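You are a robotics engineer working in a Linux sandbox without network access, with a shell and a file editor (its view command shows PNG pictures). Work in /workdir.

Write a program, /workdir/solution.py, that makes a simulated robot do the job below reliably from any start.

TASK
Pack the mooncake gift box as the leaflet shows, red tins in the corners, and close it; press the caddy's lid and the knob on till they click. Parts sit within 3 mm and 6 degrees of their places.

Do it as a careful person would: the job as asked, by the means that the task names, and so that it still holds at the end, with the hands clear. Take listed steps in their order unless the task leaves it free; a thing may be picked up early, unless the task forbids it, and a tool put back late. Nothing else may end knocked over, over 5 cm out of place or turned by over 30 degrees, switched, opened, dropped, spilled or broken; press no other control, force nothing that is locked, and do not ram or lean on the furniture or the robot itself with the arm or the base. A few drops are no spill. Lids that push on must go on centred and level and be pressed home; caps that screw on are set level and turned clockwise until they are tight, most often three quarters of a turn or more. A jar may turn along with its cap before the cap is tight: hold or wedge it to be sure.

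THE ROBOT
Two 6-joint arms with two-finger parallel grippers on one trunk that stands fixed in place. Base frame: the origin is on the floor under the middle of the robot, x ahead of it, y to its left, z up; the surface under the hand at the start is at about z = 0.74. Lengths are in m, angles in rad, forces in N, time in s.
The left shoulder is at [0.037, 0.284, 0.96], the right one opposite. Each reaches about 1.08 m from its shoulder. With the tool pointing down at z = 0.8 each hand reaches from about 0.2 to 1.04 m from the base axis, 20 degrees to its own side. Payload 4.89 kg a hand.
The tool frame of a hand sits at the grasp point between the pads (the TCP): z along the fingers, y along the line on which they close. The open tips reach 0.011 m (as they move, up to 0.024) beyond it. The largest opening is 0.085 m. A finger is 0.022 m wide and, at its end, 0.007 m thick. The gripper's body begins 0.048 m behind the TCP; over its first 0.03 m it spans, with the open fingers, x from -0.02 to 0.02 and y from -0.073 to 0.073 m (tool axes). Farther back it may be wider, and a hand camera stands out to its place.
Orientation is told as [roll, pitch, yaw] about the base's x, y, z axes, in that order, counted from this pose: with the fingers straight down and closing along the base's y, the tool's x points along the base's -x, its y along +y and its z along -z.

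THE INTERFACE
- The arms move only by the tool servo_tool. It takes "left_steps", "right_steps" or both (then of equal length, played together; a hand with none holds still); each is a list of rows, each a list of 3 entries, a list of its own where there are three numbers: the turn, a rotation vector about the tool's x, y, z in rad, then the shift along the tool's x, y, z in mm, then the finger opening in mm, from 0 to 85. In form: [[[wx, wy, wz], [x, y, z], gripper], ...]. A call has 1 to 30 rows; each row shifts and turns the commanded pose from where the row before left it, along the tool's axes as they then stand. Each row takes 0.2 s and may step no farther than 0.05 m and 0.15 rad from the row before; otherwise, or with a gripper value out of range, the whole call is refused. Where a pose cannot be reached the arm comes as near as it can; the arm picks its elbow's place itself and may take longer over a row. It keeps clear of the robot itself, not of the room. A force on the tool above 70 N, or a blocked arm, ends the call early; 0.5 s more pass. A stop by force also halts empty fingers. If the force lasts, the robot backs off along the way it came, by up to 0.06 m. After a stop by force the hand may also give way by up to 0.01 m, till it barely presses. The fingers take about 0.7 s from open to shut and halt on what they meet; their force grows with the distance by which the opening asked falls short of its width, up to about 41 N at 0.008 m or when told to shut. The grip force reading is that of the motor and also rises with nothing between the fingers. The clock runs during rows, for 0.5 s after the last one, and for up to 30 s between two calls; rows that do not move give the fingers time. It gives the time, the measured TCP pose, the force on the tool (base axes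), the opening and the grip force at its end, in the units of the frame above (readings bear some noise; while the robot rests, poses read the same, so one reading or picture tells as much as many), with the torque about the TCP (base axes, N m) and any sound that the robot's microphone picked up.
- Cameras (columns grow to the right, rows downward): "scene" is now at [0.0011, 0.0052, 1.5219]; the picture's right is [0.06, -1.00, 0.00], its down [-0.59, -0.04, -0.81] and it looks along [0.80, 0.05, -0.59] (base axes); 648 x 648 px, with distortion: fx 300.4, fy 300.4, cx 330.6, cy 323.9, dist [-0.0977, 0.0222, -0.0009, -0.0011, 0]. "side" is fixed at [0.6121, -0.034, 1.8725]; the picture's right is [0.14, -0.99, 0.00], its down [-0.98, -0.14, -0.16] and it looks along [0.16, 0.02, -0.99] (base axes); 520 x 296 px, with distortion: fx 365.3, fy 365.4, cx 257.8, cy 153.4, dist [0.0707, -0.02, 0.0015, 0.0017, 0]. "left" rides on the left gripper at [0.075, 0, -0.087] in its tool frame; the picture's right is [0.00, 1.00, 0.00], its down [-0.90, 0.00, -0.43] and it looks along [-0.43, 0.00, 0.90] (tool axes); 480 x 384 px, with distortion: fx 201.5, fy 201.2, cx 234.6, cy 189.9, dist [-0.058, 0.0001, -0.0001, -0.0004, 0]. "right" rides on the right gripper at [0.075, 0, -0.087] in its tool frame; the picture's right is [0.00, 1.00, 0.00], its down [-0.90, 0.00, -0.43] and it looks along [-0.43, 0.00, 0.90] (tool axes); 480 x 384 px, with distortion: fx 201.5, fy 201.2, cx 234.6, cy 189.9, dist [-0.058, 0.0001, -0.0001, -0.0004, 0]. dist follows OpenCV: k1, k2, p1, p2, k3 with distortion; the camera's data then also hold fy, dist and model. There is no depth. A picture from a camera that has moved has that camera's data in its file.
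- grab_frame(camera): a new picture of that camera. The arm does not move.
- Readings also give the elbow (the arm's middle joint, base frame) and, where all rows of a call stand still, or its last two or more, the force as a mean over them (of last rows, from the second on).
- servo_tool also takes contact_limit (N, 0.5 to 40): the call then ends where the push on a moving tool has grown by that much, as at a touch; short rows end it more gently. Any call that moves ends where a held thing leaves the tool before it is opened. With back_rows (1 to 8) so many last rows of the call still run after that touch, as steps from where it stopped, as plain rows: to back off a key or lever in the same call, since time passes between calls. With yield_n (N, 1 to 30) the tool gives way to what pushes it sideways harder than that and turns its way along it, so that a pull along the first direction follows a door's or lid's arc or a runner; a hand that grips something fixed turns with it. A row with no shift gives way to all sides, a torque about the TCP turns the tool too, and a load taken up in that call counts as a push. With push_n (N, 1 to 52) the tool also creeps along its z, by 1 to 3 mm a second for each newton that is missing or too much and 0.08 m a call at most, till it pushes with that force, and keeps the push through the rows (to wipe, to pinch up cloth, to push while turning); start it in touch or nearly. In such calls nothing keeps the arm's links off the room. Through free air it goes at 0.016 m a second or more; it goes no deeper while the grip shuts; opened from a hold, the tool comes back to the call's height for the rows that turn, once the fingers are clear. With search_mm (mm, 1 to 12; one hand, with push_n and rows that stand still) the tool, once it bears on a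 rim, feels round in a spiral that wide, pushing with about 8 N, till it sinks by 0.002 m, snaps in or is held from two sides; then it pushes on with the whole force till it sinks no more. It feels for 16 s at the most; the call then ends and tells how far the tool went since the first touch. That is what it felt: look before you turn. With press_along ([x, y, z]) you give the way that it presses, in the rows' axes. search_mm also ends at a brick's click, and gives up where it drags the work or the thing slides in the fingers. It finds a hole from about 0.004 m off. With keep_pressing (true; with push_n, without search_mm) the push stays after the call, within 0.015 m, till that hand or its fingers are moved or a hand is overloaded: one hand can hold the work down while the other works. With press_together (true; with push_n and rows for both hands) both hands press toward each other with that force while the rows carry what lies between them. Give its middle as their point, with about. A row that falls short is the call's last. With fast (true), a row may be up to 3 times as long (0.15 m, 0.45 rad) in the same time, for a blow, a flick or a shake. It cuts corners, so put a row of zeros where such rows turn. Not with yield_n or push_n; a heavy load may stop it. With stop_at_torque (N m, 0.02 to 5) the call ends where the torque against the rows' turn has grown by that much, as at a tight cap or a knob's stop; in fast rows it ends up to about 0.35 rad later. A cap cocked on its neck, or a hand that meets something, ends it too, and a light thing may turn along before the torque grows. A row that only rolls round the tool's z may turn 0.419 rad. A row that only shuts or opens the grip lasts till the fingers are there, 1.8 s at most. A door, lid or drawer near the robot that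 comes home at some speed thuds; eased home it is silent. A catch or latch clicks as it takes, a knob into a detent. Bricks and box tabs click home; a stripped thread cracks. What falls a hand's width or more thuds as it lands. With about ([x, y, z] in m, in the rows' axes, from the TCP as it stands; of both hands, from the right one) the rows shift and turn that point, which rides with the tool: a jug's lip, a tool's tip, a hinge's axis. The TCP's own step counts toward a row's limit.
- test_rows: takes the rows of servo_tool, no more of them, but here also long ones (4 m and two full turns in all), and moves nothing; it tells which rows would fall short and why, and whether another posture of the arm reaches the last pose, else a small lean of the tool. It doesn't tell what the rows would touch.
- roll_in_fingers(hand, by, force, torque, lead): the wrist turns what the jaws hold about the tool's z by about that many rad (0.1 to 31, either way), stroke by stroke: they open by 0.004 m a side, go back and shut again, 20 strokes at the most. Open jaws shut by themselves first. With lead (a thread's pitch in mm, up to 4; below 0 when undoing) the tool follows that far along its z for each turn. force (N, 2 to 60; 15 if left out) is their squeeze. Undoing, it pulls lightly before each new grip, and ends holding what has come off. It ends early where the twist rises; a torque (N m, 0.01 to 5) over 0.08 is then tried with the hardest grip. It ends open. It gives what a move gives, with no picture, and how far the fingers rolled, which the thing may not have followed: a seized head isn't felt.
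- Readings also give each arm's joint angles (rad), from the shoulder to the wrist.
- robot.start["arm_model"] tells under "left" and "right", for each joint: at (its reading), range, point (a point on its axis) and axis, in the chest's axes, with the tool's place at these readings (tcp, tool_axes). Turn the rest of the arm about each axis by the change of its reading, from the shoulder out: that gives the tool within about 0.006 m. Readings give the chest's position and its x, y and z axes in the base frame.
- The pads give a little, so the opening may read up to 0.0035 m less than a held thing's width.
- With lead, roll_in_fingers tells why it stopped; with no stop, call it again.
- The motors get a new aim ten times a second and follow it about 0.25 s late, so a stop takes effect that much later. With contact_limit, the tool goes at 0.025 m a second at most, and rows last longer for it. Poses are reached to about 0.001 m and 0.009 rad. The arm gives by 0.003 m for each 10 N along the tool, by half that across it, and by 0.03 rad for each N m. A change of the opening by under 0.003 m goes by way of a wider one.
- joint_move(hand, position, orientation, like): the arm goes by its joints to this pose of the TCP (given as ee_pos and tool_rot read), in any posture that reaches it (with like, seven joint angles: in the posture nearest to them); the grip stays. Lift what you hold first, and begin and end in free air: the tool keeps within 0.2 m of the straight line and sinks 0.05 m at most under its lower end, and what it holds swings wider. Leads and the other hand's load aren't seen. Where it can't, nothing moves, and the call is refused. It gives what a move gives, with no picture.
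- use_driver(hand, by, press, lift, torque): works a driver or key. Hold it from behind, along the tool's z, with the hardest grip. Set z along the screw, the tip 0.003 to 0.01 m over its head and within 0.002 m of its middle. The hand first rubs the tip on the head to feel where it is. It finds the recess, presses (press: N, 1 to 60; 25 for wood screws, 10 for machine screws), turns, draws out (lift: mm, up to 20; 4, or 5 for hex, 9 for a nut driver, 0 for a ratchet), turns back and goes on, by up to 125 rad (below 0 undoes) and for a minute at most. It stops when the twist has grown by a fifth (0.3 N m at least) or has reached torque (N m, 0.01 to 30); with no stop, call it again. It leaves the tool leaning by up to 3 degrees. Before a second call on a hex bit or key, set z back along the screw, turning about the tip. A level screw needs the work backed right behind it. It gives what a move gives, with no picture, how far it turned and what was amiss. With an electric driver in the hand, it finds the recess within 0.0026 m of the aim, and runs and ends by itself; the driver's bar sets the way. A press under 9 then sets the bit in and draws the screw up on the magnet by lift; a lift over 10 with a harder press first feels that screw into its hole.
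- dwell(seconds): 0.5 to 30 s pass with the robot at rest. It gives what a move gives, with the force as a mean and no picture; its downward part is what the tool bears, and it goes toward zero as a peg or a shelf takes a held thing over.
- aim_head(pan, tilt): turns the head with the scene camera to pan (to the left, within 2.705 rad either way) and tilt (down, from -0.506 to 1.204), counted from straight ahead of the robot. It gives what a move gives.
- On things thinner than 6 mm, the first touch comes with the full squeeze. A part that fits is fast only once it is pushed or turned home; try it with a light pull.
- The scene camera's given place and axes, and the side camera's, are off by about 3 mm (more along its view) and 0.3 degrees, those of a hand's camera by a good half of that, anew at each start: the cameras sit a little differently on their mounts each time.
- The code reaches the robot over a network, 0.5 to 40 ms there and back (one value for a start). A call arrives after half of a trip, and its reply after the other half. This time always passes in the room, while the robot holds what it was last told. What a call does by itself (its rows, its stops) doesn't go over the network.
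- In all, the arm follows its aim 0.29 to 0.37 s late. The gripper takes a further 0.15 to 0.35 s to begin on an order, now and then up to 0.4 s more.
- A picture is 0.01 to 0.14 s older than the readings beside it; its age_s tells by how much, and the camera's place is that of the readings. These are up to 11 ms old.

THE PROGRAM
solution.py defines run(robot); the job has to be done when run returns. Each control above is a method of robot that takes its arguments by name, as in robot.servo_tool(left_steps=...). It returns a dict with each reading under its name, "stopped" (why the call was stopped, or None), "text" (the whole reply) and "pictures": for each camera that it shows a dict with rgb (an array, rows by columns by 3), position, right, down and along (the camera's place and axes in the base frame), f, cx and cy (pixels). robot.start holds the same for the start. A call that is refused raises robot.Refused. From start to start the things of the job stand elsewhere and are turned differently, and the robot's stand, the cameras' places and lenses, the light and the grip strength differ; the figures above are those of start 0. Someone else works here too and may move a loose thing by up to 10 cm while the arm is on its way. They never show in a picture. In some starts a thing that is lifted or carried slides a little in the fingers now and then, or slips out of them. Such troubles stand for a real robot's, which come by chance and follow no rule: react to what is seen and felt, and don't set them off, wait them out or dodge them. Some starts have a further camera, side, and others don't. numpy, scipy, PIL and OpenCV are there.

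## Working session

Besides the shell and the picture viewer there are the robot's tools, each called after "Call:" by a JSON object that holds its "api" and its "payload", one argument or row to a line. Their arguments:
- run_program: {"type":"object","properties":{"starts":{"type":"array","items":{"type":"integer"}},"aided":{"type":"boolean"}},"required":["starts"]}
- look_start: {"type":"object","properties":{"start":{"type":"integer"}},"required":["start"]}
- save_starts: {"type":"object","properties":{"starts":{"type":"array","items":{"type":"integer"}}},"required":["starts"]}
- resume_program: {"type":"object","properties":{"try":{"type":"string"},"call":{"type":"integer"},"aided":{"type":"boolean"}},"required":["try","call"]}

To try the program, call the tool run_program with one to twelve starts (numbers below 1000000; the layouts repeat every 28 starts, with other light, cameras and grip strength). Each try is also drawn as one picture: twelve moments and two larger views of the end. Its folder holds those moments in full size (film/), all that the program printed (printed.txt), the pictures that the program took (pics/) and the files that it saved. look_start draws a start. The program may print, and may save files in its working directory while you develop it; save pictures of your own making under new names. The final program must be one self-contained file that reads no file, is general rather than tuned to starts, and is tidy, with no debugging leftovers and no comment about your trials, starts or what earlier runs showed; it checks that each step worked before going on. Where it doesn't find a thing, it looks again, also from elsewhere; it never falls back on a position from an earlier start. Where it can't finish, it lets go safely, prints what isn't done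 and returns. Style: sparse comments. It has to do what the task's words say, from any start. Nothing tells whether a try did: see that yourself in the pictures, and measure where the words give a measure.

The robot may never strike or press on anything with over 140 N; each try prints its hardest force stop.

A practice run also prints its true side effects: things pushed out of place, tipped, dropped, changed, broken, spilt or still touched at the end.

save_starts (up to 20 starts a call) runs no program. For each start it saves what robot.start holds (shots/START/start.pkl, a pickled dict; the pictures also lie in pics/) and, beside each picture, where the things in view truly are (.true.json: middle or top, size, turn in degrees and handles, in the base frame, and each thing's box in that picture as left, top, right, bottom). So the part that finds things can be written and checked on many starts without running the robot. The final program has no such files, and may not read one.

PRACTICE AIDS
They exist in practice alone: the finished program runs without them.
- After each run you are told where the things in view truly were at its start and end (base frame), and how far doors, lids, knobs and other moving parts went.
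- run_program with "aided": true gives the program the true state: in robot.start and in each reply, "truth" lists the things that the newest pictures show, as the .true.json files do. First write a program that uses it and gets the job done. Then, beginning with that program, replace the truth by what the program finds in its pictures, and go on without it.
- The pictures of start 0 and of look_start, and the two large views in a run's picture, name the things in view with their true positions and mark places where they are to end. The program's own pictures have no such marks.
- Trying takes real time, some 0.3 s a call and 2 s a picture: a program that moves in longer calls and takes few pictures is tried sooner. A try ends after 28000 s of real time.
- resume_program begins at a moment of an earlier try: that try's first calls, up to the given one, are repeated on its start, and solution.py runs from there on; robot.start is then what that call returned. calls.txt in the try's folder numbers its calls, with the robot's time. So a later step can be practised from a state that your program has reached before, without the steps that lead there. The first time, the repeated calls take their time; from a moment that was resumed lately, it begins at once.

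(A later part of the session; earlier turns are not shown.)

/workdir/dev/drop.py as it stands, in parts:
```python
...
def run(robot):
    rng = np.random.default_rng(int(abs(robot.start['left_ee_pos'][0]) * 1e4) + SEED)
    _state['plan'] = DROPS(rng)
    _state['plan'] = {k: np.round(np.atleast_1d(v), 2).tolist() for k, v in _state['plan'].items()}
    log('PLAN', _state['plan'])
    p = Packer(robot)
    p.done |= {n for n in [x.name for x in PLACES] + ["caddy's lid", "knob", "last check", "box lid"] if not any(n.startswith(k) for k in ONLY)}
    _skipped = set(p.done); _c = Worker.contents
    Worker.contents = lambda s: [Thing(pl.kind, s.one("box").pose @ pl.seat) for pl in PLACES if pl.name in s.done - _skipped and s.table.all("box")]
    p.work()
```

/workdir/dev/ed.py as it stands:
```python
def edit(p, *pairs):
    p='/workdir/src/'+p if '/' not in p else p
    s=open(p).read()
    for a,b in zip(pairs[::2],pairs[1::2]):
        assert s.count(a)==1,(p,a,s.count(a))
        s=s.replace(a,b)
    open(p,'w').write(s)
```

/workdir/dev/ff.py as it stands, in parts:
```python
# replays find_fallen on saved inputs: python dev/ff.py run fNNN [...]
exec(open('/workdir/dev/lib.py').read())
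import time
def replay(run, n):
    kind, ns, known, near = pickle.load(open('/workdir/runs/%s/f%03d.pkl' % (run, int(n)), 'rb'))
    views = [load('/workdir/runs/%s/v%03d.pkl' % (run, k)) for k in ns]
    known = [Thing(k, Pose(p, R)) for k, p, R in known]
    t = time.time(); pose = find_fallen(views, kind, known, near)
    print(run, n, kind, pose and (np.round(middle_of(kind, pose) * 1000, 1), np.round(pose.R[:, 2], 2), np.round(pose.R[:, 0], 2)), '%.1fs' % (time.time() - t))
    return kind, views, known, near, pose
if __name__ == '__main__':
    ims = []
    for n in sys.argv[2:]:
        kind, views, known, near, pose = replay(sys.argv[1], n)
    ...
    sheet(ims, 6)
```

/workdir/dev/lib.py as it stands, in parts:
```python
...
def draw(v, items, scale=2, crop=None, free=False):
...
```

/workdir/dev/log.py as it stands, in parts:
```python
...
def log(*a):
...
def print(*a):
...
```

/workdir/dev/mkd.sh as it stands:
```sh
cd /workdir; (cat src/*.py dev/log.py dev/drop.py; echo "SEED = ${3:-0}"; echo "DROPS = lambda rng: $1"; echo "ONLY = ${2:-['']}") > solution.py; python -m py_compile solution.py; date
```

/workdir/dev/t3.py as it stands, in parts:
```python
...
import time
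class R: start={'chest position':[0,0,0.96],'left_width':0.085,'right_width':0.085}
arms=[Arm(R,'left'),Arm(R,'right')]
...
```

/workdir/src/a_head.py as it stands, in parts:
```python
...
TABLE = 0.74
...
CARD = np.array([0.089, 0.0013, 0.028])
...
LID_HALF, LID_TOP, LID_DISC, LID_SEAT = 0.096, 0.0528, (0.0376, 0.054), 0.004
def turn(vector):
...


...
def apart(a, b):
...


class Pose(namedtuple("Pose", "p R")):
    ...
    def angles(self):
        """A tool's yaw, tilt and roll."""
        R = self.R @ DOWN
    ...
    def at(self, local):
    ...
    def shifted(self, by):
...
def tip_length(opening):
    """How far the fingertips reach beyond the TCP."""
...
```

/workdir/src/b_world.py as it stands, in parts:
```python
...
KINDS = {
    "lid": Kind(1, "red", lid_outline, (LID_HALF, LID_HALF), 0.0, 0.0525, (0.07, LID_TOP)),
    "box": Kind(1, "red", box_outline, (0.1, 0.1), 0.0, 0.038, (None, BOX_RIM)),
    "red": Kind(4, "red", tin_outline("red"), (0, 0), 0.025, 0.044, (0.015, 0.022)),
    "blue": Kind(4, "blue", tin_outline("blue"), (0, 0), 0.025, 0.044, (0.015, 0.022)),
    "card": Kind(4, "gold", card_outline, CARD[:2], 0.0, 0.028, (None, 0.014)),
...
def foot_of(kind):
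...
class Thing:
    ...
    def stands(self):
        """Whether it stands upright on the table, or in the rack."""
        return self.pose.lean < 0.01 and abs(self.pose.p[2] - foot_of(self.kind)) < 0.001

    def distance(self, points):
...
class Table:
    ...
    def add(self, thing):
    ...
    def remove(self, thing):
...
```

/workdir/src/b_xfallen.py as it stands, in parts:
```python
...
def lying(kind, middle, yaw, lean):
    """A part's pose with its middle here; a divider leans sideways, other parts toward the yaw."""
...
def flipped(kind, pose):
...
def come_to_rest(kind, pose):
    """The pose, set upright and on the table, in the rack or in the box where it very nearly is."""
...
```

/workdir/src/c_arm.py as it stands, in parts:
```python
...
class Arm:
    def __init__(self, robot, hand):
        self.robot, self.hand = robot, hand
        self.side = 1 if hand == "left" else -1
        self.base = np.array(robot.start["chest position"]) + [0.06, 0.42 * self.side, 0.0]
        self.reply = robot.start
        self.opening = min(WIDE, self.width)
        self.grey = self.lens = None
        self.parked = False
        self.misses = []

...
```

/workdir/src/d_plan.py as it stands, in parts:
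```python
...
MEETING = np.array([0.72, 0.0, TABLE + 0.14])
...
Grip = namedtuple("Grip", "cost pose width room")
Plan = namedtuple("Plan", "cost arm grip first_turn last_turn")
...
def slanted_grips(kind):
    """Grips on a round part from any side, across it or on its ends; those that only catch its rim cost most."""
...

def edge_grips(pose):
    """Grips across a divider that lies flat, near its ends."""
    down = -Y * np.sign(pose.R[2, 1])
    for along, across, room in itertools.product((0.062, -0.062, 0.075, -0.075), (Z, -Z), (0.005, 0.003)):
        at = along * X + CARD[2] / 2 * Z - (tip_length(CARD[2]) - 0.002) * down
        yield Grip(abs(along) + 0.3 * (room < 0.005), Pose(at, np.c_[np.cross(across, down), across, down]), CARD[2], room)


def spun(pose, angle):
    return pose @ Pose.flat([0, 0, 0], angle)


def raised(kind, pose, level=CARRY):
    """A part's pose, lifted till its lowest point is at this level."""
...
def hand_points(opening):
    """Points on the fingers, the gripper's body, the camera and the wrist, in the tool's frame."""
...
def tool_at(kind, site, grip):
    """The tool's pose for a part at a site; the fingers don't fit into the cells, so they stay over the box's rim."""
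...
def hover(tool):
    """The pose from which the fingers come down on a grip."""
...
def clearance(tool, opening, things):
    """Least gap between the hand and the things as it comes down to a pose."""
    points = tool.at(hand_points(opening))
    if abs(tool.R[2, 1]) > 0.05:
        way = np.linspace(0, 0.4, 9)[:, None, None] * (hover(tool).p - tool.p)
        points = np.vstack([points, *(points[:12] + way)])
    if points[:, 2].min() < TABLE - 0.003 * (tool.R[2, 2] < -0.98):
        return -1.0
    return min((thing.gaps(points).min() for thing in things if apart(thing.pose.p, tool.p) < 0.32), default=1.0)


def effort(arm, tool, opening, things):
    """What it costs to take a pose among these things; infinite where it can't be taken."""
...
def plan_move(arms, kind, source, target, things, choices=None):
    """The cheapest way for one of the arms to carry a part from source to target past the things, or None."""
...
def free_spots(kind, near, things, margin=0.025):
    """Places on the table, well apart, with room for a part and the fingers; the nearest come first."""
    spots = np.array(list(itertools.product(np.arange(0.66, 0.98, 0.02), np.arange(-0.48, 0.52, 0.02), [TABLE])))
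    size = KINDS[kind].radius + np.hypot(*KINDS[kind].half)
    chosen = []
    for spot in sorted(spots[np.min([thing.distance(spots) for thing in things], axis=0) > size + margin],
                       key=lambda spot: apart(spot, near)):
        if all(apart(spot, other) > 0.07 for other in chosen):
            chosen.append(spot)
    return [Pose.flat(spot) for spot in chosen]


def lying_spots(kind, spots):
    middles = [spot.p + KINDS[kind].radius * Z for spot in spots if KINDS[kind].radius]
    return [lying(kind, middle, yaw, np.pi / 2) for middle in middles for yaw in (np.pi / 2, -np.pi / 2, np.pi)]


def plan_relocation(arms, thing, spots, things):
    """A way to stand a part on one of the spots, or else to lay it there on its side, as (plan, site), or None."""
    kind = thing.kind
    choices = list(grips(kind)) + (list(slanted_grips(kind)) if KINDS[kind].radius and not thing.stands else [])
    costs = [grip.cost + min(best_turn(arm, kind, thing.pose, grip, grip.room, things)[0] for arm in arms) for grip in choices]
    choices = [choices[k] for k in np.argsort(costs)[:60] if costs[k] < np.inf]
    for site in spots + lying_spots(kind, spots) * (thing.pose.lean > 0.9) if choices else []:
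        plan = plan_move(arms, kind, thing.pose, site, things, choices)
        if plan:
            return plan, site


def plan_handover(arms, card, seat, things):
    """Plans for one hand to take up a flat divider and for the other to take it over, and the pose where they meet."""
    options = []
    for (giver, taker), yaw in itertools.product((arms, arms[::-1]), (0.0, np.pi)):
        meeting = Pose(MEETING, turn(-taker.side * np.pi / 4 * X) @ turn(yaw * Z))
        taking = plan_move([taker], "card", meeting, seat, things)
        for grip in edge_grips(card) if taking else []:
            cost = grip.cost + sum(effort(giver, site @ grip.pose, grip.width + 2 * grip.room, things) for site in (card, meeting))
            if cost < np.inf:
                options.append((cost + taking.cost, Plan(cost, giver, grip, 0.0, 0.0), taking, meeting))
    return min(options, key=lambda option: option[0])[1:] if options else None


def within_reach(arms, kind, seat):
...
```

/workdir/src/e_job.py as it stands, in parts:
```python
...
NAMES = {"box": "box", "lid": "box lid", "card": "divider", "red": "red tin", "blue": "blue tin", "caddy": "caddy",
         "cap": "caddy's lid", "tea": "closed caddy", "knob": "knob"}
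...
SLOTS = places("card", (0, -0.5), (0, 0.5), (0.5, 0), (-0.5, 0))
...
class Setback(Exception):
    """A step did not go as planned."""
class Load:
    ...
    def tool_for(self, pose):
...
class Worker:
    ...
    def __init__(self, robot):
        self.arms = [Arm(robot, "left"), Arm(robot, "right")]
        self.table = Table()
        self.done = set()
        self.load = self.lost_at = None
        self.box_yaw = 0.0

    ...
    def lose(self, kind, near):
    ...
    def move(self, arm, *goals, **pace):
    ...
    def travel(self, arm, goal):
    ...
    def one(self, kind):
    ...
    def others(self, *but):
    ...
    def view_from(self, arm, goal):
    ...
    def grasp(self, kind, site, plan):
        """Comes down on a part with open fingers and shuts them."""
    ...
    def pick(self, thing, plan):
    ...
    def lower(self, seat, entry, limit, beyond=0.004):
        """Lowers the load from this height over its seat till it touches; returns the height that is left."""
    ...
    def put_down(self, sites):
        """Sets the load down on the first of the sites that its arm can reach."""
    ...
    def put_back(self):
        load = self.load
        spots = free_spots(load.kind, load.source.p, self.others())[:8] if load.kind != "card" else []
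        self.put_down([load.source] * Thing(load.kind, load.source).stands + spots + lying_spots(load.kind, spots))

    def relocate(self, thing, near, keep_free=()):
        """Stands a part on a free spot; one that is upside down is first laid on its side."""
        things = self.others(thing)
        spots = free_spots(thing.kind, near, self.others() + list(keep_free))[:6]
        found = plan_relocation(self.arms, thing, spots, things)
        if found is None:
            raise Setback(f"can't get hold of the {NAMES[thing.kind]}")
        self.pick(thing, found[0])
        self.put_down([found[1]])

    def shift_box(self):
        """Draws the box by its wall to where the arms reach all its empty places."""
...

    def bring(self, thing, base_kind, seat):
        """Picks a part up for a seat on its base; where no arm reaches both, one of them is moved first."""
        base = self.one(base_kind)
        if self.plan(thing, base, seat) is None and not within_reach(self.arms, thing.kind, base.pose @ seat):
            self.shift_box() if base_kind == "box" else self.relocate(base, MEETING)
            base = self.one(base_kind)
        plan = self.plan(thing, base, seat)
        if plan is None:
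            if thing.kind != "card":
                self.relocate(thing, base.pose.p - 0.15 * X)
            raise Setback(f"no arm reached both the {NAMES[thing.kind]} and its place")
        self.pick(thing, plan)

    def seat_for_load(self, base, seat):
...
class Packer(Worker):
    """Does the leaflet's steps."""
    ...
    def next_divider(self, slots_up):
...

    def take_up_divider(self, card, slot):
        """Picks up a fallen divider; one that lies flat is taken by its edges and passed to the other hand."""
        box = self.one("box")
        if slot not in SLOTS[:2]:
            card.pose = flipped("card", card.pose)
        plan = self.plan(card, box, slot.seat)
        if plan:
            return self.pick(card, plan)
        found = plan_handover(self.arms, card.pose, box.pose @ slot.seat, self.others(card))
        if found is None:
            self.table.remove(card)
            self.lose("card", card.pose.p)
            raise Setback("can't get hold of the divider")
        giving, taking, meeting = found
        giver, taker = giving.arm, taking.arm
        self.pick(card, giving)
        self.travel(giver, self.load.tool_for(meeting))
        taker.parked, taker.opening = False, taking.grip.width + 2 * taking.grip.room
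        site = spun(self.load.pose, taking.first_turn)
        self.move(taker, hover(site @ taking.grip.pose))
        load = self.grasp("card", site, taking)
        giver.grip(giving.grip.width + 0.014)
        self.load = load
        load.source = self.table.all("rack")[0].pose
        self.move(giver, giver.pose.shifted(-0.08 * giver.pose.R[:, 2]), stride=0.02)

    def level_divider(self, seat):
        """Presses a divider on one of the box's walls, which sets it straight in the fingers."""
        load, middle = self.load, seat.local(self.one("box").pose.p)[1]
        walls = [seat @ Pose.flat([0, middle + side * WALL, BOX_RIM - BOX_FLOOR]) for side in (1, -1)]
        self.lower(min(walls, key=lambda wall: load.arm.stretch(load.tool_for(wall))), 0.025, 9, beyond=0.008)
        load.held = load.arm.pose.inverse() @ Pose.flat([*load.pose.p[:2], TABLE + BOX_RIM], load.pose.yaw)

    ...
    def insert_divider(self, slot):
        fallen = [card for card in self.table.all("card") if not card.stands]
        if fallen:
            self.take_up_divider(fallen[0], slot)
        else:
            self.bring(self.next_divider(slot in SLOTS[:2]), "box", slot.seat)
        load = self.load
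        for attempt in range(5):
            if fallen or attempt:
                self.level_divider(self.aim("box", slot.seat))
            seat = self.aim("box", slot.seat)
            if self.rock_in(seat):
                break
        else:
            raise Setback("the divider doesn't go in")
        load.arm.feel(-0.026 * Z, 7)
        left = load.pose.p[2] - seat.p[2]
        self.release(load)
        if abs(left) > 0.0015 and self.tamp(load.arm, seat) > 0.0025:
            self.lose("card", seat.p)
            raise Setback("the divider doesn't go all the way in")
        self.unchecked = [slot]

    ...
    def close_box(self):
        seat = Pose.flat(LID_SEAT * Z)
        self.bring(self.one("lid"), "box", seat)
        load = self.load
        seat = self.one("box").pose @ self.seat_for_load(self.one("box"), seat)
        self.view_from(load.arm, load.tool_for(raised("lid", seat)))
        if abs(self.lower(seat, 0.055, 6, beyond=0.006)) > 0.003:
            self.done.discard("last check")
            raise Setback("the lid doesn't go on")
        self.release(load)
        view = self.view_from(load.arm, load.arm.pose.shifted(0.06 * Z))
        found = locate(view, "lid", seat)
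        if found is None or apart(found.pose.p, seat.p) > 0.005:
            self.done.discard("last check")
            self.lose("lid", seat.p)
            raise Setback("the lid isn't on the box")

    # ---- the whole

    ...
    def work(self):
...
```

View /workdir/pics/m.png

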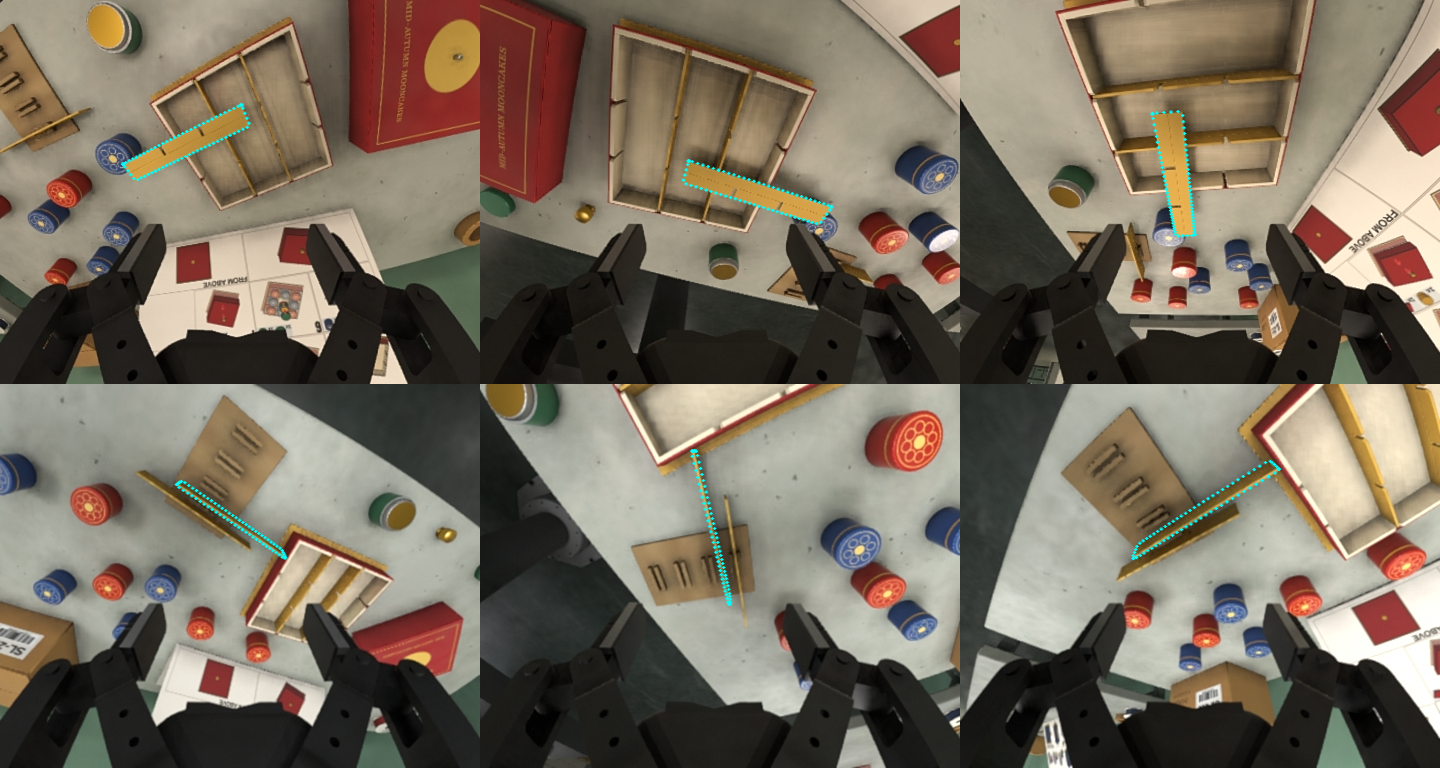

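```bash
cd /workdir && python - <<'E'
exec(open('dev/ed.py').read())
s=open('src/d_plan.py').read()
edit('d_plan.py',s[s.index('def edge_grips'):s.index('def spun')],'''def edge_grips(places=(0.056, 0.066, 0.076)):
    """Grips across a divider that lies flat, at these distances from its middle."""
    for along, end, roll, tilt, room in itertools.product(places, (1, -1), (0, np.pi), (0, 0.3, -0.3), (0.005, 0.003)):
        tool = Pose(np.zeros(3), turn(np.pi / 2 * X) @ Pose.tool([0, 0, 0], roll, tilt).R)
        lowest = tool.at([0.011 * np.sign(tilt), 0, tip_length(CARD[2])])
        yield Grip(along + 2 * abs(tilt) + 0.3 * (room < 0.005), tool.shifted([end * along, 0.002, CARD[2] / 2] - lowest),
                   CARD[2], room)


def spare_grips(kind):
    """Grips for a part that is to be got out of an awkward place."""
    if kind == "card":
        return list(edge_grips(np.arange(0, 0.08, 0.015))) + [
            Grip(grip.cost + abs(along) + 0.3 * (room < 0.005), grip.pose.shifted(along * X), grip.width, room)
            for grip in grips(kind) for along in np.arange(-0.08, 0.09, 0.02) for room in (grip.room, 0.003)]
    return list(slanted_grips(kind)) if KINDS[kind].radius else []


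''',
'''    size = KINDS[kind].radius + np.hypot(*KINDS[kind].half)
    chosen = []
    for spot in sorted(spots[np.min([thing.distance(spots) for thing in things], axis=0) > size + margin],
                       key=lambda spot: apart(spot, near)):
''','''    length, width = KINDS[kind].half
    along = spots + np.linspace(-1, 1, 9)[:, None, None] * (length - width) * Y
    room = np.min([thing.distance(along) for thing in things], axis=(0, 1)) - KINDS[kind].radius - np.sqrt(2) * width
    chosen = []
    for spot in sorted(spots[room > margin], key=lambda spot: apart(spot, near)):
''',
'''def lying_spots(kind, spots):
    middles = [spot.p + KINDS[kind].radius * Z for spot in spots if KINDS[kind].radius]
    return [lying(kind, middle, yaw, np.pi / 2) for middle in middles for yaw in (np.pi / 2, -np.pi / 2, np.pi)]
''','''def sites_on(kind, spots):
    """Ways to leave a part on these spots: standing, or else lying; a divider is laid or tipped on its side."""
    if kind == "card":
        return [raised(kind, lying(kind, spot.p, np.pi / 2, lean), TABLE) for spot in spots for lean in (np.pi / 2, 0.5, -0.5)]
    return spots + [lying(kind, spot.p + KINDS[kind].radius * Z, yaw, np.pi / 2)
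                    for spot in spots if KINDS[kind].radius for yaw in (np.pi / 2, -np.pi / 2, np.pi)]
''',
'''    """A way to stand a part on one of the spots, or else to lay it there on its side, as (plan, site), or None."""
''','''    """A way to move a part to one of the spots, as (plan, site), or None."""
''',
'''    choices = list(grips(kind)) + (list(slanted_grips(kind)) if KINDS[kind].radius and not thing.stands else [])
''','''    choices = list(grips(kind)) + (spare_grips(kind) if kind == "card" or not thing.stands else [])
''','''    for site in spots + lying_spots(kind, spots) * (thing.pose.lean > 0.9) if choices else []:
''','''    for site in sites_on(kind, spots):
''',
'''        for grip in edge_grips(card) if taking else []:
            cost = grip.cost + sum(effort(giver, site @ grip.pose, grip.width + 2 * grip.room, things) for site in (card, meeting))
            if cost < np.inf:
                options.append((cost + taking.cost, Plan(cost, giver, grip, 0.0, 0.0), taking, meeting))
    return min(options, key=lambda option: option[0])[1:] if options else None
''','''        giving = taking and plan_move([giver], "card", card, meeting, things, list(edge_grips()))
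        options += [(giving, taking, meeting)] if giving else []
    return min(options, key=lambda option: option[0].cost + option[1].cost, default=None)
''',
'''    for (giver, taker), yaw in itertools.product((arms, arms[::-1]), (0.0, np.pi)):
        meeting = Pose(MEETING, turn(-taker.side * np.pi / 4 * X) @ turn(yaw * Z))
''','''    for giver, taker in (arms, arms[::-1]):
        meeting = Pose(MEETING, turn(-taker.side * np.pi / 4 * X))
''',
'(tool.R[2, 2] < -0.98)','(tool.R[2, 2] < -0.9)')
edit('e_job.py','''        spots = free_spots(load.kind, load.source.p, self.others())[:8] if load.kind != "card" else []
        self.put_down([load.source] * Thing(load.kind, load.source).stands + spots + lying_spots(load.kind, spots))
''','''        spots = free_spots(load.kind, load.source.p, self.others())[:8]
        self.put_down([load.source] * Thing(load.kind, load.source).stands + sites_on(load.kind, spots))
''','''        """Stands a part on a free spot; one that is upside down is first laid on its side."""''',
'''        """Moves a part to a free spot; one that is upside down can only be laid on its side."""''',
'''        if found is None:
            raise Setback(f"can't get hold of the {NAMES[thing.kind]}")
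''','''        if found is None:
            self.table.remove(thing)
            self.lose(thing.kind, thing.pose.p)
            raise Setback(f"can't get hold of the {NAMES[thing.kind]}")
''',
'''    def bring(self, thing, base_kind, seat):
        """Picks a part up for a seat on its base; where no arm reaches both, one of them is moved first."""
        base = self.one(base_kind)
        if self.plan(thing, base, seat) is None and not within_reach(self.arms, thing.kind, base.pose @ seat):
            self.shift_box() if base_kind == "box" else self.relocate(base, MEETING)
            base = self.one(base_kind)
        plan = self.plan(thing, base, seat)
        if plan is None:
            if thing.kind != "card":
                self.relocate(thing, base.pose.p - 0.15 * X)
            raise Setback(f"no arm reached both the {NAMES[thing.kind]} and its place")
        self.pick(thing, plan)
''','''    def hand_over(self, card, giving, taking, meeting):
        """Takes a flat divider up by its edges and passes it to the other hand."""
        giver, taker = giving.arm, taking.arm
        self.pick(card, giving)
        self.travel(giver, self.load.tool_for(spun(meeting, giving.last_turn)))
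        taker.parked, taker.opening = False, taking.grip.width + 2 * taking.grip.room
        site = spun(self.load.pose, taking.first_turn - giving.last_turn)
        self.move(taker, hover(site @ taking.grip.pose))
        load = self.grasp("card", site, taking)
        giver.grip(giving.grip.width + 0.014)
        self.load = load
        self.move(giver, giver.pose.shifted(-0.08 * giver.pose.R[:, 2]), stride=0.02)

    def bring(self, thing, base_kind, seat):
        """Picks a part up for a seat on its base; where no arm reaches both, one of them is moved first."""
        base = self.one(base_kind)
        if self.plan(thing, base, seat) is None and not within_reach(self.arms, thing.kind, base.pose @ seat):
            self.shift_box() if base_kind == "box" else self.relocate(base, MEETING)
            base = self.one(base_kind)
        plan = self.plan(thing, base, seat)
        if plan:
            return self.pick(thing, plan)
        plans = thing.kind == "card" and plan_handover(self.arms, thing.pose, base.pose @ seat, self.others(thing))
        if plans:
            return self.hand_over(thing, *plans)
        self.relocate(thing, MEETING if thing.kind == "card" else base.pose.p - 0.15 * X)
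        raise Setback(f"the {NAMES[thing.kind]} had to be brought within reach first")
''')
s=open('src/e_job.py').read()
edit('e_job.py',s[s.index('    def take_up_divider'):s.index('    def level_divider')],'',
'''        if fallen:
            self.take_up_divider(fallen[0], slot)
        else:
            self.bring(self.next_divider(slot in SLOTS[:2]), "box", slot.seat)
''','''        card = fallen[0] if fallen else self.next_divider(slot in SLOTS[:2])
        if fallen and slot not in SLOTS[:2]:
            card.pose = flipped("card", card.pose)
        self.bring(card, "box", slot.seat)
''')
edit('/workdir/dev/log.py','take_up_divider','hand_over')
E
cat > dev/t5.py <<'E'
exec(open('/workdir/dev/ff.py').read().split("if __name__")[0])
class R: start={'chest position':[0,0,0.96],'left_width':0.085,'right_width':0.085}
arms=[Arm(R,'left'),Arm(R,'right')]
def show(p,src): 
    t=tool_at('card',spun(src,p.first_turn),p.grip); return '%s cost %.2f w %.3f grip %s tool %s low %.4f'%(p.arm.hand,p.cost,p.grip.width,p.grip.pose.p.round(3),t.angles.round(2),t.at(hand_points(p.grip.width))[:,2].min())
for run,n,slot in (('021_start33',56,2),('021_start29',62,2),('021_start29',29,0),('021_start33',43,1)):
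    kind,views,known,near,pose=replay(run,n)
    box=[t for t in known if t.kind=='box'][0]; seat=box.pose@SLOTS[slot].seat
    card=come_to_rest('card',pose)
    if slot>1 and card.lean>0.01: card=flipped('card',card)
    t=time.time(); h=plan_handover(arms,card,seat,known); print(' handover',h and (show(h[0],card),show(h[1],h[2])),time.time()-t)
    th=Thing('card',card); spots=free_spots('card',MEETING,known+[th])[:6]; print(' spots',[s.p[:2].round(2).tolist() for s in spots])
    t=time.time(); f=plan_relocation(arms,th,spots,known); print(' reloc',f and (show(f[0],card),f[1].p.round(3),f[1].lean),time.time()-t)
    if f:
        flat=raised('card',lying('card',f[1].p,np.pi/2,np.pi/2),TABLE)
        for c in (flat,flipped('card',flat)):
            h=plan_handover(arms,c,seat,known); print('  then',h and (show(h[0],c),show(h[1],h[2])))
E
python dev/t5.py
```

```text
021_start33 56 card (array([850. ,  62.6, 779.5]), array([-1.  , -0.08,  0.01]), array([-0.08,  0.99, -0.07])) 3.7s
 handover ('right cost 1.33 w 0.028 grip [ 0.052 -0.024  0.014] tool [-1.49 -0.23 -0.01] low 0.7814', 'left cost 0.60 w 0.002 grip [0.    0.    0.036] tool [ 0.    0.   -0.79] low 0.8832') 0.22109651565551758
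 spots [[0.66, 0.16], [0.66, 0.24], [0.68, -0.3], [0.94, -0.28], [0.68, -0.38], [0.72, 0.42]]
 reloc ('left cost 0.16 w 0.028 grip [ 0.03  -0.022  0.014] tool [-1.49  0.07 -0.01] low 0.7788', array([0.646, 0.16 , 0.741]), 1.5707963267948963) 0.2768101692199707
  then ('right cost 0.73 w 0.028 grip [ 0.056 -0.022  0.014] tool [-1.57  0.    0.  ] low 0.7393', 'left cost 0.60 w 0.002 grip [0.    0.    0.036] tool [ 0.    0.   -0.79] low 0.8832')
  then ('right cost 0.63 w 0.028 grip [ 0.056 -0.022  0.014] tool [ 1.57  0.   -0.  ] low 0.7393', 'left cost 0.60 w 0.002 grip [0.    0.    0.036] tool [ 0.    0.   -0.79] low 0.8832')
021_start29 62 card (array([ 753.4, -131.2,  760. ]), array([ 0., -0., -1.]), array([-0.21, -0.98,  0.  ])) 4.4s
 handover None 0.30642175674438477
 spots [[0.7, 0.18], [0.84, -0.18], [0.7, 0.26], [0.96, 0.16], [0.66, -0.32], [0.7, 0.34]]
 reloc ('left cost 0.59 w 0.002 grip [-0.06   0.     0.036] tool [-1.78  0.    0.  ] low 0.7575', array([0.693, 0.18 , 0.741]), 0.5000000000000001) 0.8533756732940674
  then ('right cost 0.79 w 0.028 grip [ 0.056 -0.022  0.014] tool [-1.57  0.    0.  ] low 0.7393', 'left cost 0.60 w 0.002 grip [0.    0.    0.036] tool [ 0.    0.   -0.79] low 0.8832')
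  then ('right cost 0.71 w 0.028 grip [-0.056 -0.022  0.014] tool [ 1.57  0.   -0.  ] low 0.7393', 'left cost 0.60 w 0.002 grip [0.    0.    0.036] tool [ 0.    0.   -0.79] low 0.8832')
021_start29 29 card (array([780.8, -47.2, 777.9]), array([ 0.62, -0.78, -0.08]), array([0.78, 0.62, 0.04])) 4.5s
 handover ('right cost 0.84 w 0.028 grip [-0.076 -0.022  0.014] tool [0.67 0.04 0.08] low 0.7771', 'left cost 0.56 w 0.002 grip [0.    0.    0.036] tool [ 0.    0.   -0.79] low 0.8832') 0.4668886661529541
 spots [[0.7, 0.18], [0.7, 0.26], [0.96, 0.16], [0.7, 0.34], [0.68, -0.36], [0.74, -0.4]]
 reloc ('right cost 0.36 w 0.028 grip [-0.015 -0.022  0.014] tool [0.67 0.04 0.08] low 0.7744', array([0.686, 0.18 , 0.741]), 1.5707963267948963) 0.6165304183959961
  then ('left cost 0.70 w 0.028 grip [-0.056 -0.022  0.014] tool [ 1.57 -0.   -0.  ] low 0.7393', 'right cost 0.56 w 0.002 grip [0.    0.    0.036] tool [0.   0.   0.79] low 0.8832')
  then ('right cost 0.64 w 0.028 grip [-0.056 -0.022  0.014] tool [ 1.57  0.   -0.  ] low 0.7393', 'left cost 0.56 w 0.002 grip [0.    0.    0.036] tool [ 0.    0.   -0.79] low 0.8832')
021_start33 43 card (array([876.8, 180.5, 764.1]), array([-0.11,  0.99, -0.  ]), array([-0.98, -0.11, -0.18])) 3.7s
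 handover ('right cost 1.31 w 0.028 grip [-0.052 -0.024  0.014] tool [ 0.11  0.48 -0.  ] low 0.7519', 'left cost 0.56 w 0.002 grip [0.    0.    0.036] tool [ 0.    0.   -0.79] low 0.8832') 0.314605712890625
 spots [[0.66, 0.16], [0.66, 0.24], [0.68, -0.3], [0.68, -0.38], [0.72, 0.42], [0.78, -0.44]]
 reloc ('left cost 0.10 w 0.028 grip [ 0.    -0.022  0.014] tool [ 0.11  0.18 -0.  ] low 0.7601', array([0.646, 0.16 , 0.741]), 1.5707963267948963) 0.2899618148803711
  then ('right cost 0.73 w 0.028 grip [ 0.056 -0.022  0.014] tool [-1.57  0.    0.  ] low 0.7393', 'left cost 0.56 w 0.002 grip [0.    0.    0.036] tool [ 0.    0.   -0.79] low 0.8832')
  then ('right cost 0.63 w 0.028 grip [ 0.056 -0.022  0.014] tool [ 1.57  0.   -0.  ] low 0.7393', 'left cost 0.56 w 0.002 grip [0.    0.    0.036] tool [ 0.    0.   -0.79] low 0.8832')
```

```bash
cd /workdir && python - <<'E'
exec(open('dev/ed.py').read())
edit('e_job.py','''        self.load = self.lost_at = None
''','''        self.load = self.lost_at = self.lid_place = None
''','''        spots = free_spots(thing.kind, near, self.others() + list(keep_free))[:6]
        found''','''        spots = free_spots(thing.kind, near, self.others() + list(keep_free))[:6]
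        if thing.kind == "lid" and self.lid_place:
            spots.insert(0, self.lid_place)
        found''',
'''        seat = Pose.flat(LID_SEAT * Z)
        self.bring(self.one("lid"), "box", seat)
        load = self.load
        seat = self.one("box").pose @ self.seat_for_load(self.one("box"), seat)
        self.view_from(load.arm, load.tool_for(raised("lid", seat)))
        if abs(self.lower(seat, 0.055, 6, beyond=0.006)) > 0.003:
            self.done.discard("last check")
            raise Setback("the lid doesn't go on")
''','''        seat = Pose.flat(LID_SEAT * Z)
        self.bring(self.one("lid"), "box", seat)
        self.done.discard("last check")
        load, self.lid_place = self.load, self.load.source
        seat = self.one("box").pose @ self.seat_for_load(self.one("box"), seat)
        self.view_from(load.arm, load.tool_for(raised("lid", seat)))
        if abs(self.lower(seat, 0.055, 6, beyond=0.006)) > 0.003:
            raise Setback("the lid doesn't go on")
''','''            self.done.discard("last check")
            self.lose("lid", seat.p)
            raise Setback("the lid isn't on the box")
''','''            self.lose("lid", seat.p)
            raise Setback("the lid isn't on the box")
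        self.done.add("last check")
''')
s=open('/workdir/dev/drop.py').read()
s=s.replace('''    p.work()''','''    if 'last check' in _skipped: Packer.check_all = lambda s: None
    p.work()''')
open('/workdir/dev/drop.py','w').write(s)
E
sh dev/mkd.sh "{'cap': rng.uniform(0.25, 1.3, 2), 'knob': rng.uniform(0.25, 1.3, 2), 'lid': rng.uniform(0.25, 0.9, 2)}" "['caddy', 'knob', 'box lid']"
```

```text
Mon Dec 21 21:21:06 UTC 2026
```

Call:
{"api": "run_program", "payload": {
  "starts": [30,34]
}}

```text
start 30: the program ran to its end; ended at 545 s after 276 calls; force stops 0; side effects: none; picture: runs/022_start30/film.png
truly, at the start (base frame, m): 
truly, at the end (base frame, m): 
Setback: the box lid slipped out of the fingers.
Setback: the box lid slipped out of the fingers.
The box is packed and closed.

start 34: the program crashed; ended at 432 s after 192 calls; force stops 0; side effects: mc caddy lid is still touched; picture: runs/022_start34/film.png
truly, at the start (base frame, m): 
truly, at the end (base frame, m): 
Setback: the caddy's lid slipped out of the fingers.
Setback: the caddy's lid slipped out of the fingers.
Setback: the caddy's lid doesn't click.
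Traceback (most recent call last):
  File "solution.py", line 1719, in run
    p.work()
    ~~~~~~^^
  File "solution.py", line 1588, in work
    self.tidy_up()
    ~~~~~~~~~~~~^^
  File "solution.py", line 1570, in tidy_up
    self.put_back()
    ~~~~~~~~~~~~~^^
  File "solution.py", line 1627, in new
    r = old(self, *a, **k)
  File "solution.py", line 1308, in put_back
    self.put_down([load.source] * Thing(load.kind, load.source).stands + sites_on(load.kind, spots))
                  ~~~~~~~~~~~~~~^~~~~~~~~~~~~~~~~~~~~~~~~~~~~~~~~~~~~~
TypeError: can't multiply sequence by non-int of type 'numpy.bool'
```

```bash
cd /workdir && python - <<'E'
exec(open('dev/ed.py').read())
edit('b_world.py','return self.pose.lean < 0.01 and abs(self.pose.p[2] - foot_of(self.kind)) < 0.001','return self.pose.lean < 0.01 and bool(abs(self.pose.p[2] - foot_of(self.kind)) < 0.001)')
E
python dev/sum.py 022 | cut -c1-190; tail -22 runs/022_start34/log.txt | cut -c1-200; ls runs/022_*/f*.pkl
```

```text
== 022_start30
 #0 
    0.0 PLAN {'cap': [1.09, 0.62], 'knob': [1.01, 0.37], 'lid': [0.65, 0.36]}
 #4 press_on ['knob', 'lid'] | knob left tilt 0.0 
    160.9 inhand v025 knob d [0.0, -0.0, 1.5] rot [0.0, -0.0, -0.0] sup 0.78 seen 0.52 w 22.0
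 #5 close_box [] | lid left tilt 0.0 
    196.6 DROP lid [880.0, 169.4, 814.7]
    198.7 PRINT Setback: the box lid slipped out of the fingers.
    219.4 FALLEN v034 lid near [880.0, 169.4, 814.7] ('at', [878.5, 253.1, 787.3], 'axis', [0.01, 0.18, 0.98])
    246.4 FALLEN v040 lid near [878.5, 253.1, 787.3] None
    276.9 survey to v048
    308.9 FALLEN v054 lid near [876.0, 250.0, 813.0] None
    334.7 FALLEN v060 lid near [915.0, 244.0, 753.0] ('at', [878.6, 253.1, 787.3], 'axis', [0.01, 0.18, 0.98])
    334.7 DO relocate
    369.6 DID put_down [871.2, 403.7, 740.0] lean 0.00
 #6 close_box [] | lid left tilt 0.0 
    389.1 DROP lid [878.0, 286.9, 814.4]
    391.2 PRINT Setback: the box lid slipped out of the fingers.
    411.9 FALLEN v070 lid near [878.0, 286.9, 814.4] None
    442.8 survey to v078
    474.0 FALLEN v084 lid near [861.0, 286.0, 803.0] ('at', [864.0, 290.4, 784.3], 'axis', [0.06, 0.19, 0.98])
    474.0 DO relocate
    507.8 DID put_down [870.6, 403.3, 740.0] lean 0.00
 #7 close_box [] | lid left tilt 0.0 
    544.9 PRINT The box is packed and closed.
   final []
== 022_start34
 #0 
    0.0 PLAN {'cap': [0.49, 0.81], 'knob': [0.97, 1.28], 'lid': [0.34, 0.47]}
 #3 press_on ['cap', 'caddy'] | cap left tilt 0.0 
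    130.3 DROP cap [682.2, 109.8, 825.0]
    132.5 PRINT Setback: the caddy's lid slipped out of the fingers.
    154.4 FALLEN v028 cap near [682.2, 109.8, 825.0] ('at', [695.1, 198.5, 744.2], 'axis', [-0.0, -0.01, -1.0])
    183.6 FALLEN v034 cap near [695.1, 198.5, 744.2] ('at', [695.3, 198.3, 746.3], 'axis', [0.03, 0.03, 1.0])
 #4 press_on ['cap', 'caddy'] | cap right tilt 0.0 
    216.2 DROP cap [686.7, 3.7, 833.7]
    218.2 PRINT Setback: the caddy's lid slipped out of the fingers.
    245.7 FALLEN v042 cap near [686.6, 3.7, 833.7] ('at', [692.6, 111.2, 790.0], 'axis', [0.0, 0.0, 1.0])
    273.1 FALLEN v048 cap near [692.6, 111.2, 790.0] ('at', [693.0, 111.0, 788.4], 'axis', [-0.01, -0.01, -1.0])
    273.1 DO relocate
    308.2 inhand v050 cap d [16.1, 1.2, -4.0] rot [-0.2, 297.4, 0.3] sup 0.00 seen 0.00 w 48.9
    325.9 DID put_down [660.0, 174.0, 765.0] lean 1.57
    349.8 FALLEN v056 cap near [660.0, 174.0, 765.0] ('at', [660.8, 181.2, 764.6], 'axis', [-0.01, 1.0, -0.01])
    349.8 DO relocate
    380.0 inhand v058 cap d [-1.1, 0.2, -1.3] rot [-0.3, -73.7, -0.1] sup 0.90 seen 0.48 w 48.9
    397.9 DID put_down [740.0, 260.0, 740.0] lean 0.00
 #5 press_on ['cap', 'caddy'] | cap left tilt 0.0 
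    414.3 inhand v060 cap d [-0.7, 0.1, 1.9] rot [-0.0, 0.0, -0.0] sup 1.00 seen 0.67 w 49.3
    426.7 lower left 10.0 off [0.1, 0.7] rot [-1.0, -1.0, 0.8]
    432.1 PRINT Setback: the caddy's lid doesn't click.
    432.1 DO put_back
   final []
 377.1    grip 41.4 -> 48.9 25.2
 380.0    inhand v058 cap d [-1.1, 0.2, -1.3] rot [-0.3, -73.7, -0.1] sup 0.90 seen 0.48 w 48.9
 395.2    feel 4 asked -58.0 went [0.0, -1.7, -49.2] True F [-0.4, -0.1, 0.5] T [-0.01, 0.01, 0.01]
 395.2    lower left 0.8 off [-1.7, 0.4] rot [-3.4, 1.8, 1.3]
 396.5    grip 56.4 -> 57.0 0.2
 397.9   DID put_down [740.0, 260.0, 740.0] lean 0.00
 397.9 STEP press_on ['cap', 'caddy']
 397.9  pick cap left tilt 0.0 cost 0.26 grip [0.0, 0.0, 23.1] 49.4
 403.6    see v059 cap [740.6, 258.2] d [0.6, -1.8] dyaw 0.0 
 408.7    feel 4 asked -73.9 went [-0.1, -0.1, -73.3] False F [-0.3, 0.3, -0.5] T [-0.01, -0.01, 0.0]
 411.4    grip 41.4 -> 49.3 31.3
 414.3    inhand v060 cap d [-0.7, 0.1, 1.9] rot [-0.0, 0.0, -0.0] sup 1.00 seen 0.67 w 49.3
 417.2    inhand v061 cap d [0.0, -0.0, 0.0] rot [0.0, 0.0, 0.0] sup 1.00 seen 0.67 w 49.3
 417.2    see v061 caddy [687.0, 4.3] d [0.2, 0.9] dyaw 0.0 
 418.9    grip 0.0 -> 49.3 42.0
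 426.7    feel 3 asked -24.0 went [0.2, 0.3, -10.2] True F [0.5, -0.3, 0.8] T [0.01, -0.01, -0.02]
 426.7    lower left 10.0 off [0.1, 0.7] rot [-1.0, -1.0, 0.8]
 428.2    feel 10 asked -18.0 went [0.3, -0.2, 0.0] True F [0.6, -0.2, 0.6] T [-0.04, 0.01, 0.0]
 429.9    feel 16 asked -18.0 went [0.6, -0.2, -0.2] True F [-0.4, 0.1, 2.6] T [-0.02, -0.05, 0.02]
 432.1    feel 22 asked -17.8 went [0.3, -0.2, -0.1] True F [0.0, -0.2, 2.6] T [-0.02, -0.01, -0.01]
 432.1 PRINT Setback: the caddy's lid doesn't click.
 432.1   DO put_back
runs/022_start30/f034.pkl
runs/022_start30/f040.pkl
runs/022_start30/f054.pkl
runs/022_start30/f060.pkl
runs/022_start30/f070.pkl
runs/022_start30/f084.pkl
runs/022_start34/f028.pkl
runs/022_start34/f034.pkl
runs/022_start34/f042.pkl
runs/022_start34/f048.pkl
runs/022_start34/f056.pkl
```

```bash
cd /workdir && python dev/ff.py 022_start34 34 48 56; cp pics/m.png pics/m2.png; cat > dev/t6.py <<'E'
exec(open('/workdir/dev/lib.py').read())
ims=[]
for n in (59,60):
    v=load('runs/022_start34/v%03d.pkl'%n); ims.append(cv2.resize(draw(v,[],scale=3,crop=(160,130,320,290)),(300,300)))
v=load('runs/022_start34/v021.pkl'); ims.append(cv2.resize(draw(v,[],scale=3,crop=(160,130,320,290)),(300,300)))
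v=load('runs/022_start34/v022.pkl'); ims.append(cv2.resize(draw(v,[],scale=3,crop=(160,130,320,290)),(300,300)))
v=load('runs/022_start34/v050.pkl'); ims.append(cv2.resize(draw(v,[],scale=3,crop=(160,130,320,290)),(300,300)))
v=load('runs/022_start34/v058.pkl'); ims.append(cv2.resize(draw(v,[],scale=3,crop=(160,130,320,290)),(300,300)))
cv2.imwrite('pics/m.png',np.vstack([cv2.imread('pics/m2.png'),np.hstack(ims)]))
E
python dev/t6.py
```

```text
022_start34 34 cap (array([695.3, 198.3, 746.3]), array([0.03, 0.03, 1.  ]), array([ 1.  , -0.  , -0.03])) 6.3s
022_start34 48 cap (array([693. , 111. , 788.4]), array([-0.01, -0.01, -1.  ]), array([-1.  , -0.04,  0.01])) 4.4s
022_start34 56 cap (array([660.8, 181.2, 764.6]), array([-0.01,  1.  , -0.01]), array([-0.04, -0.01, -1.  ])) 5.9s
```

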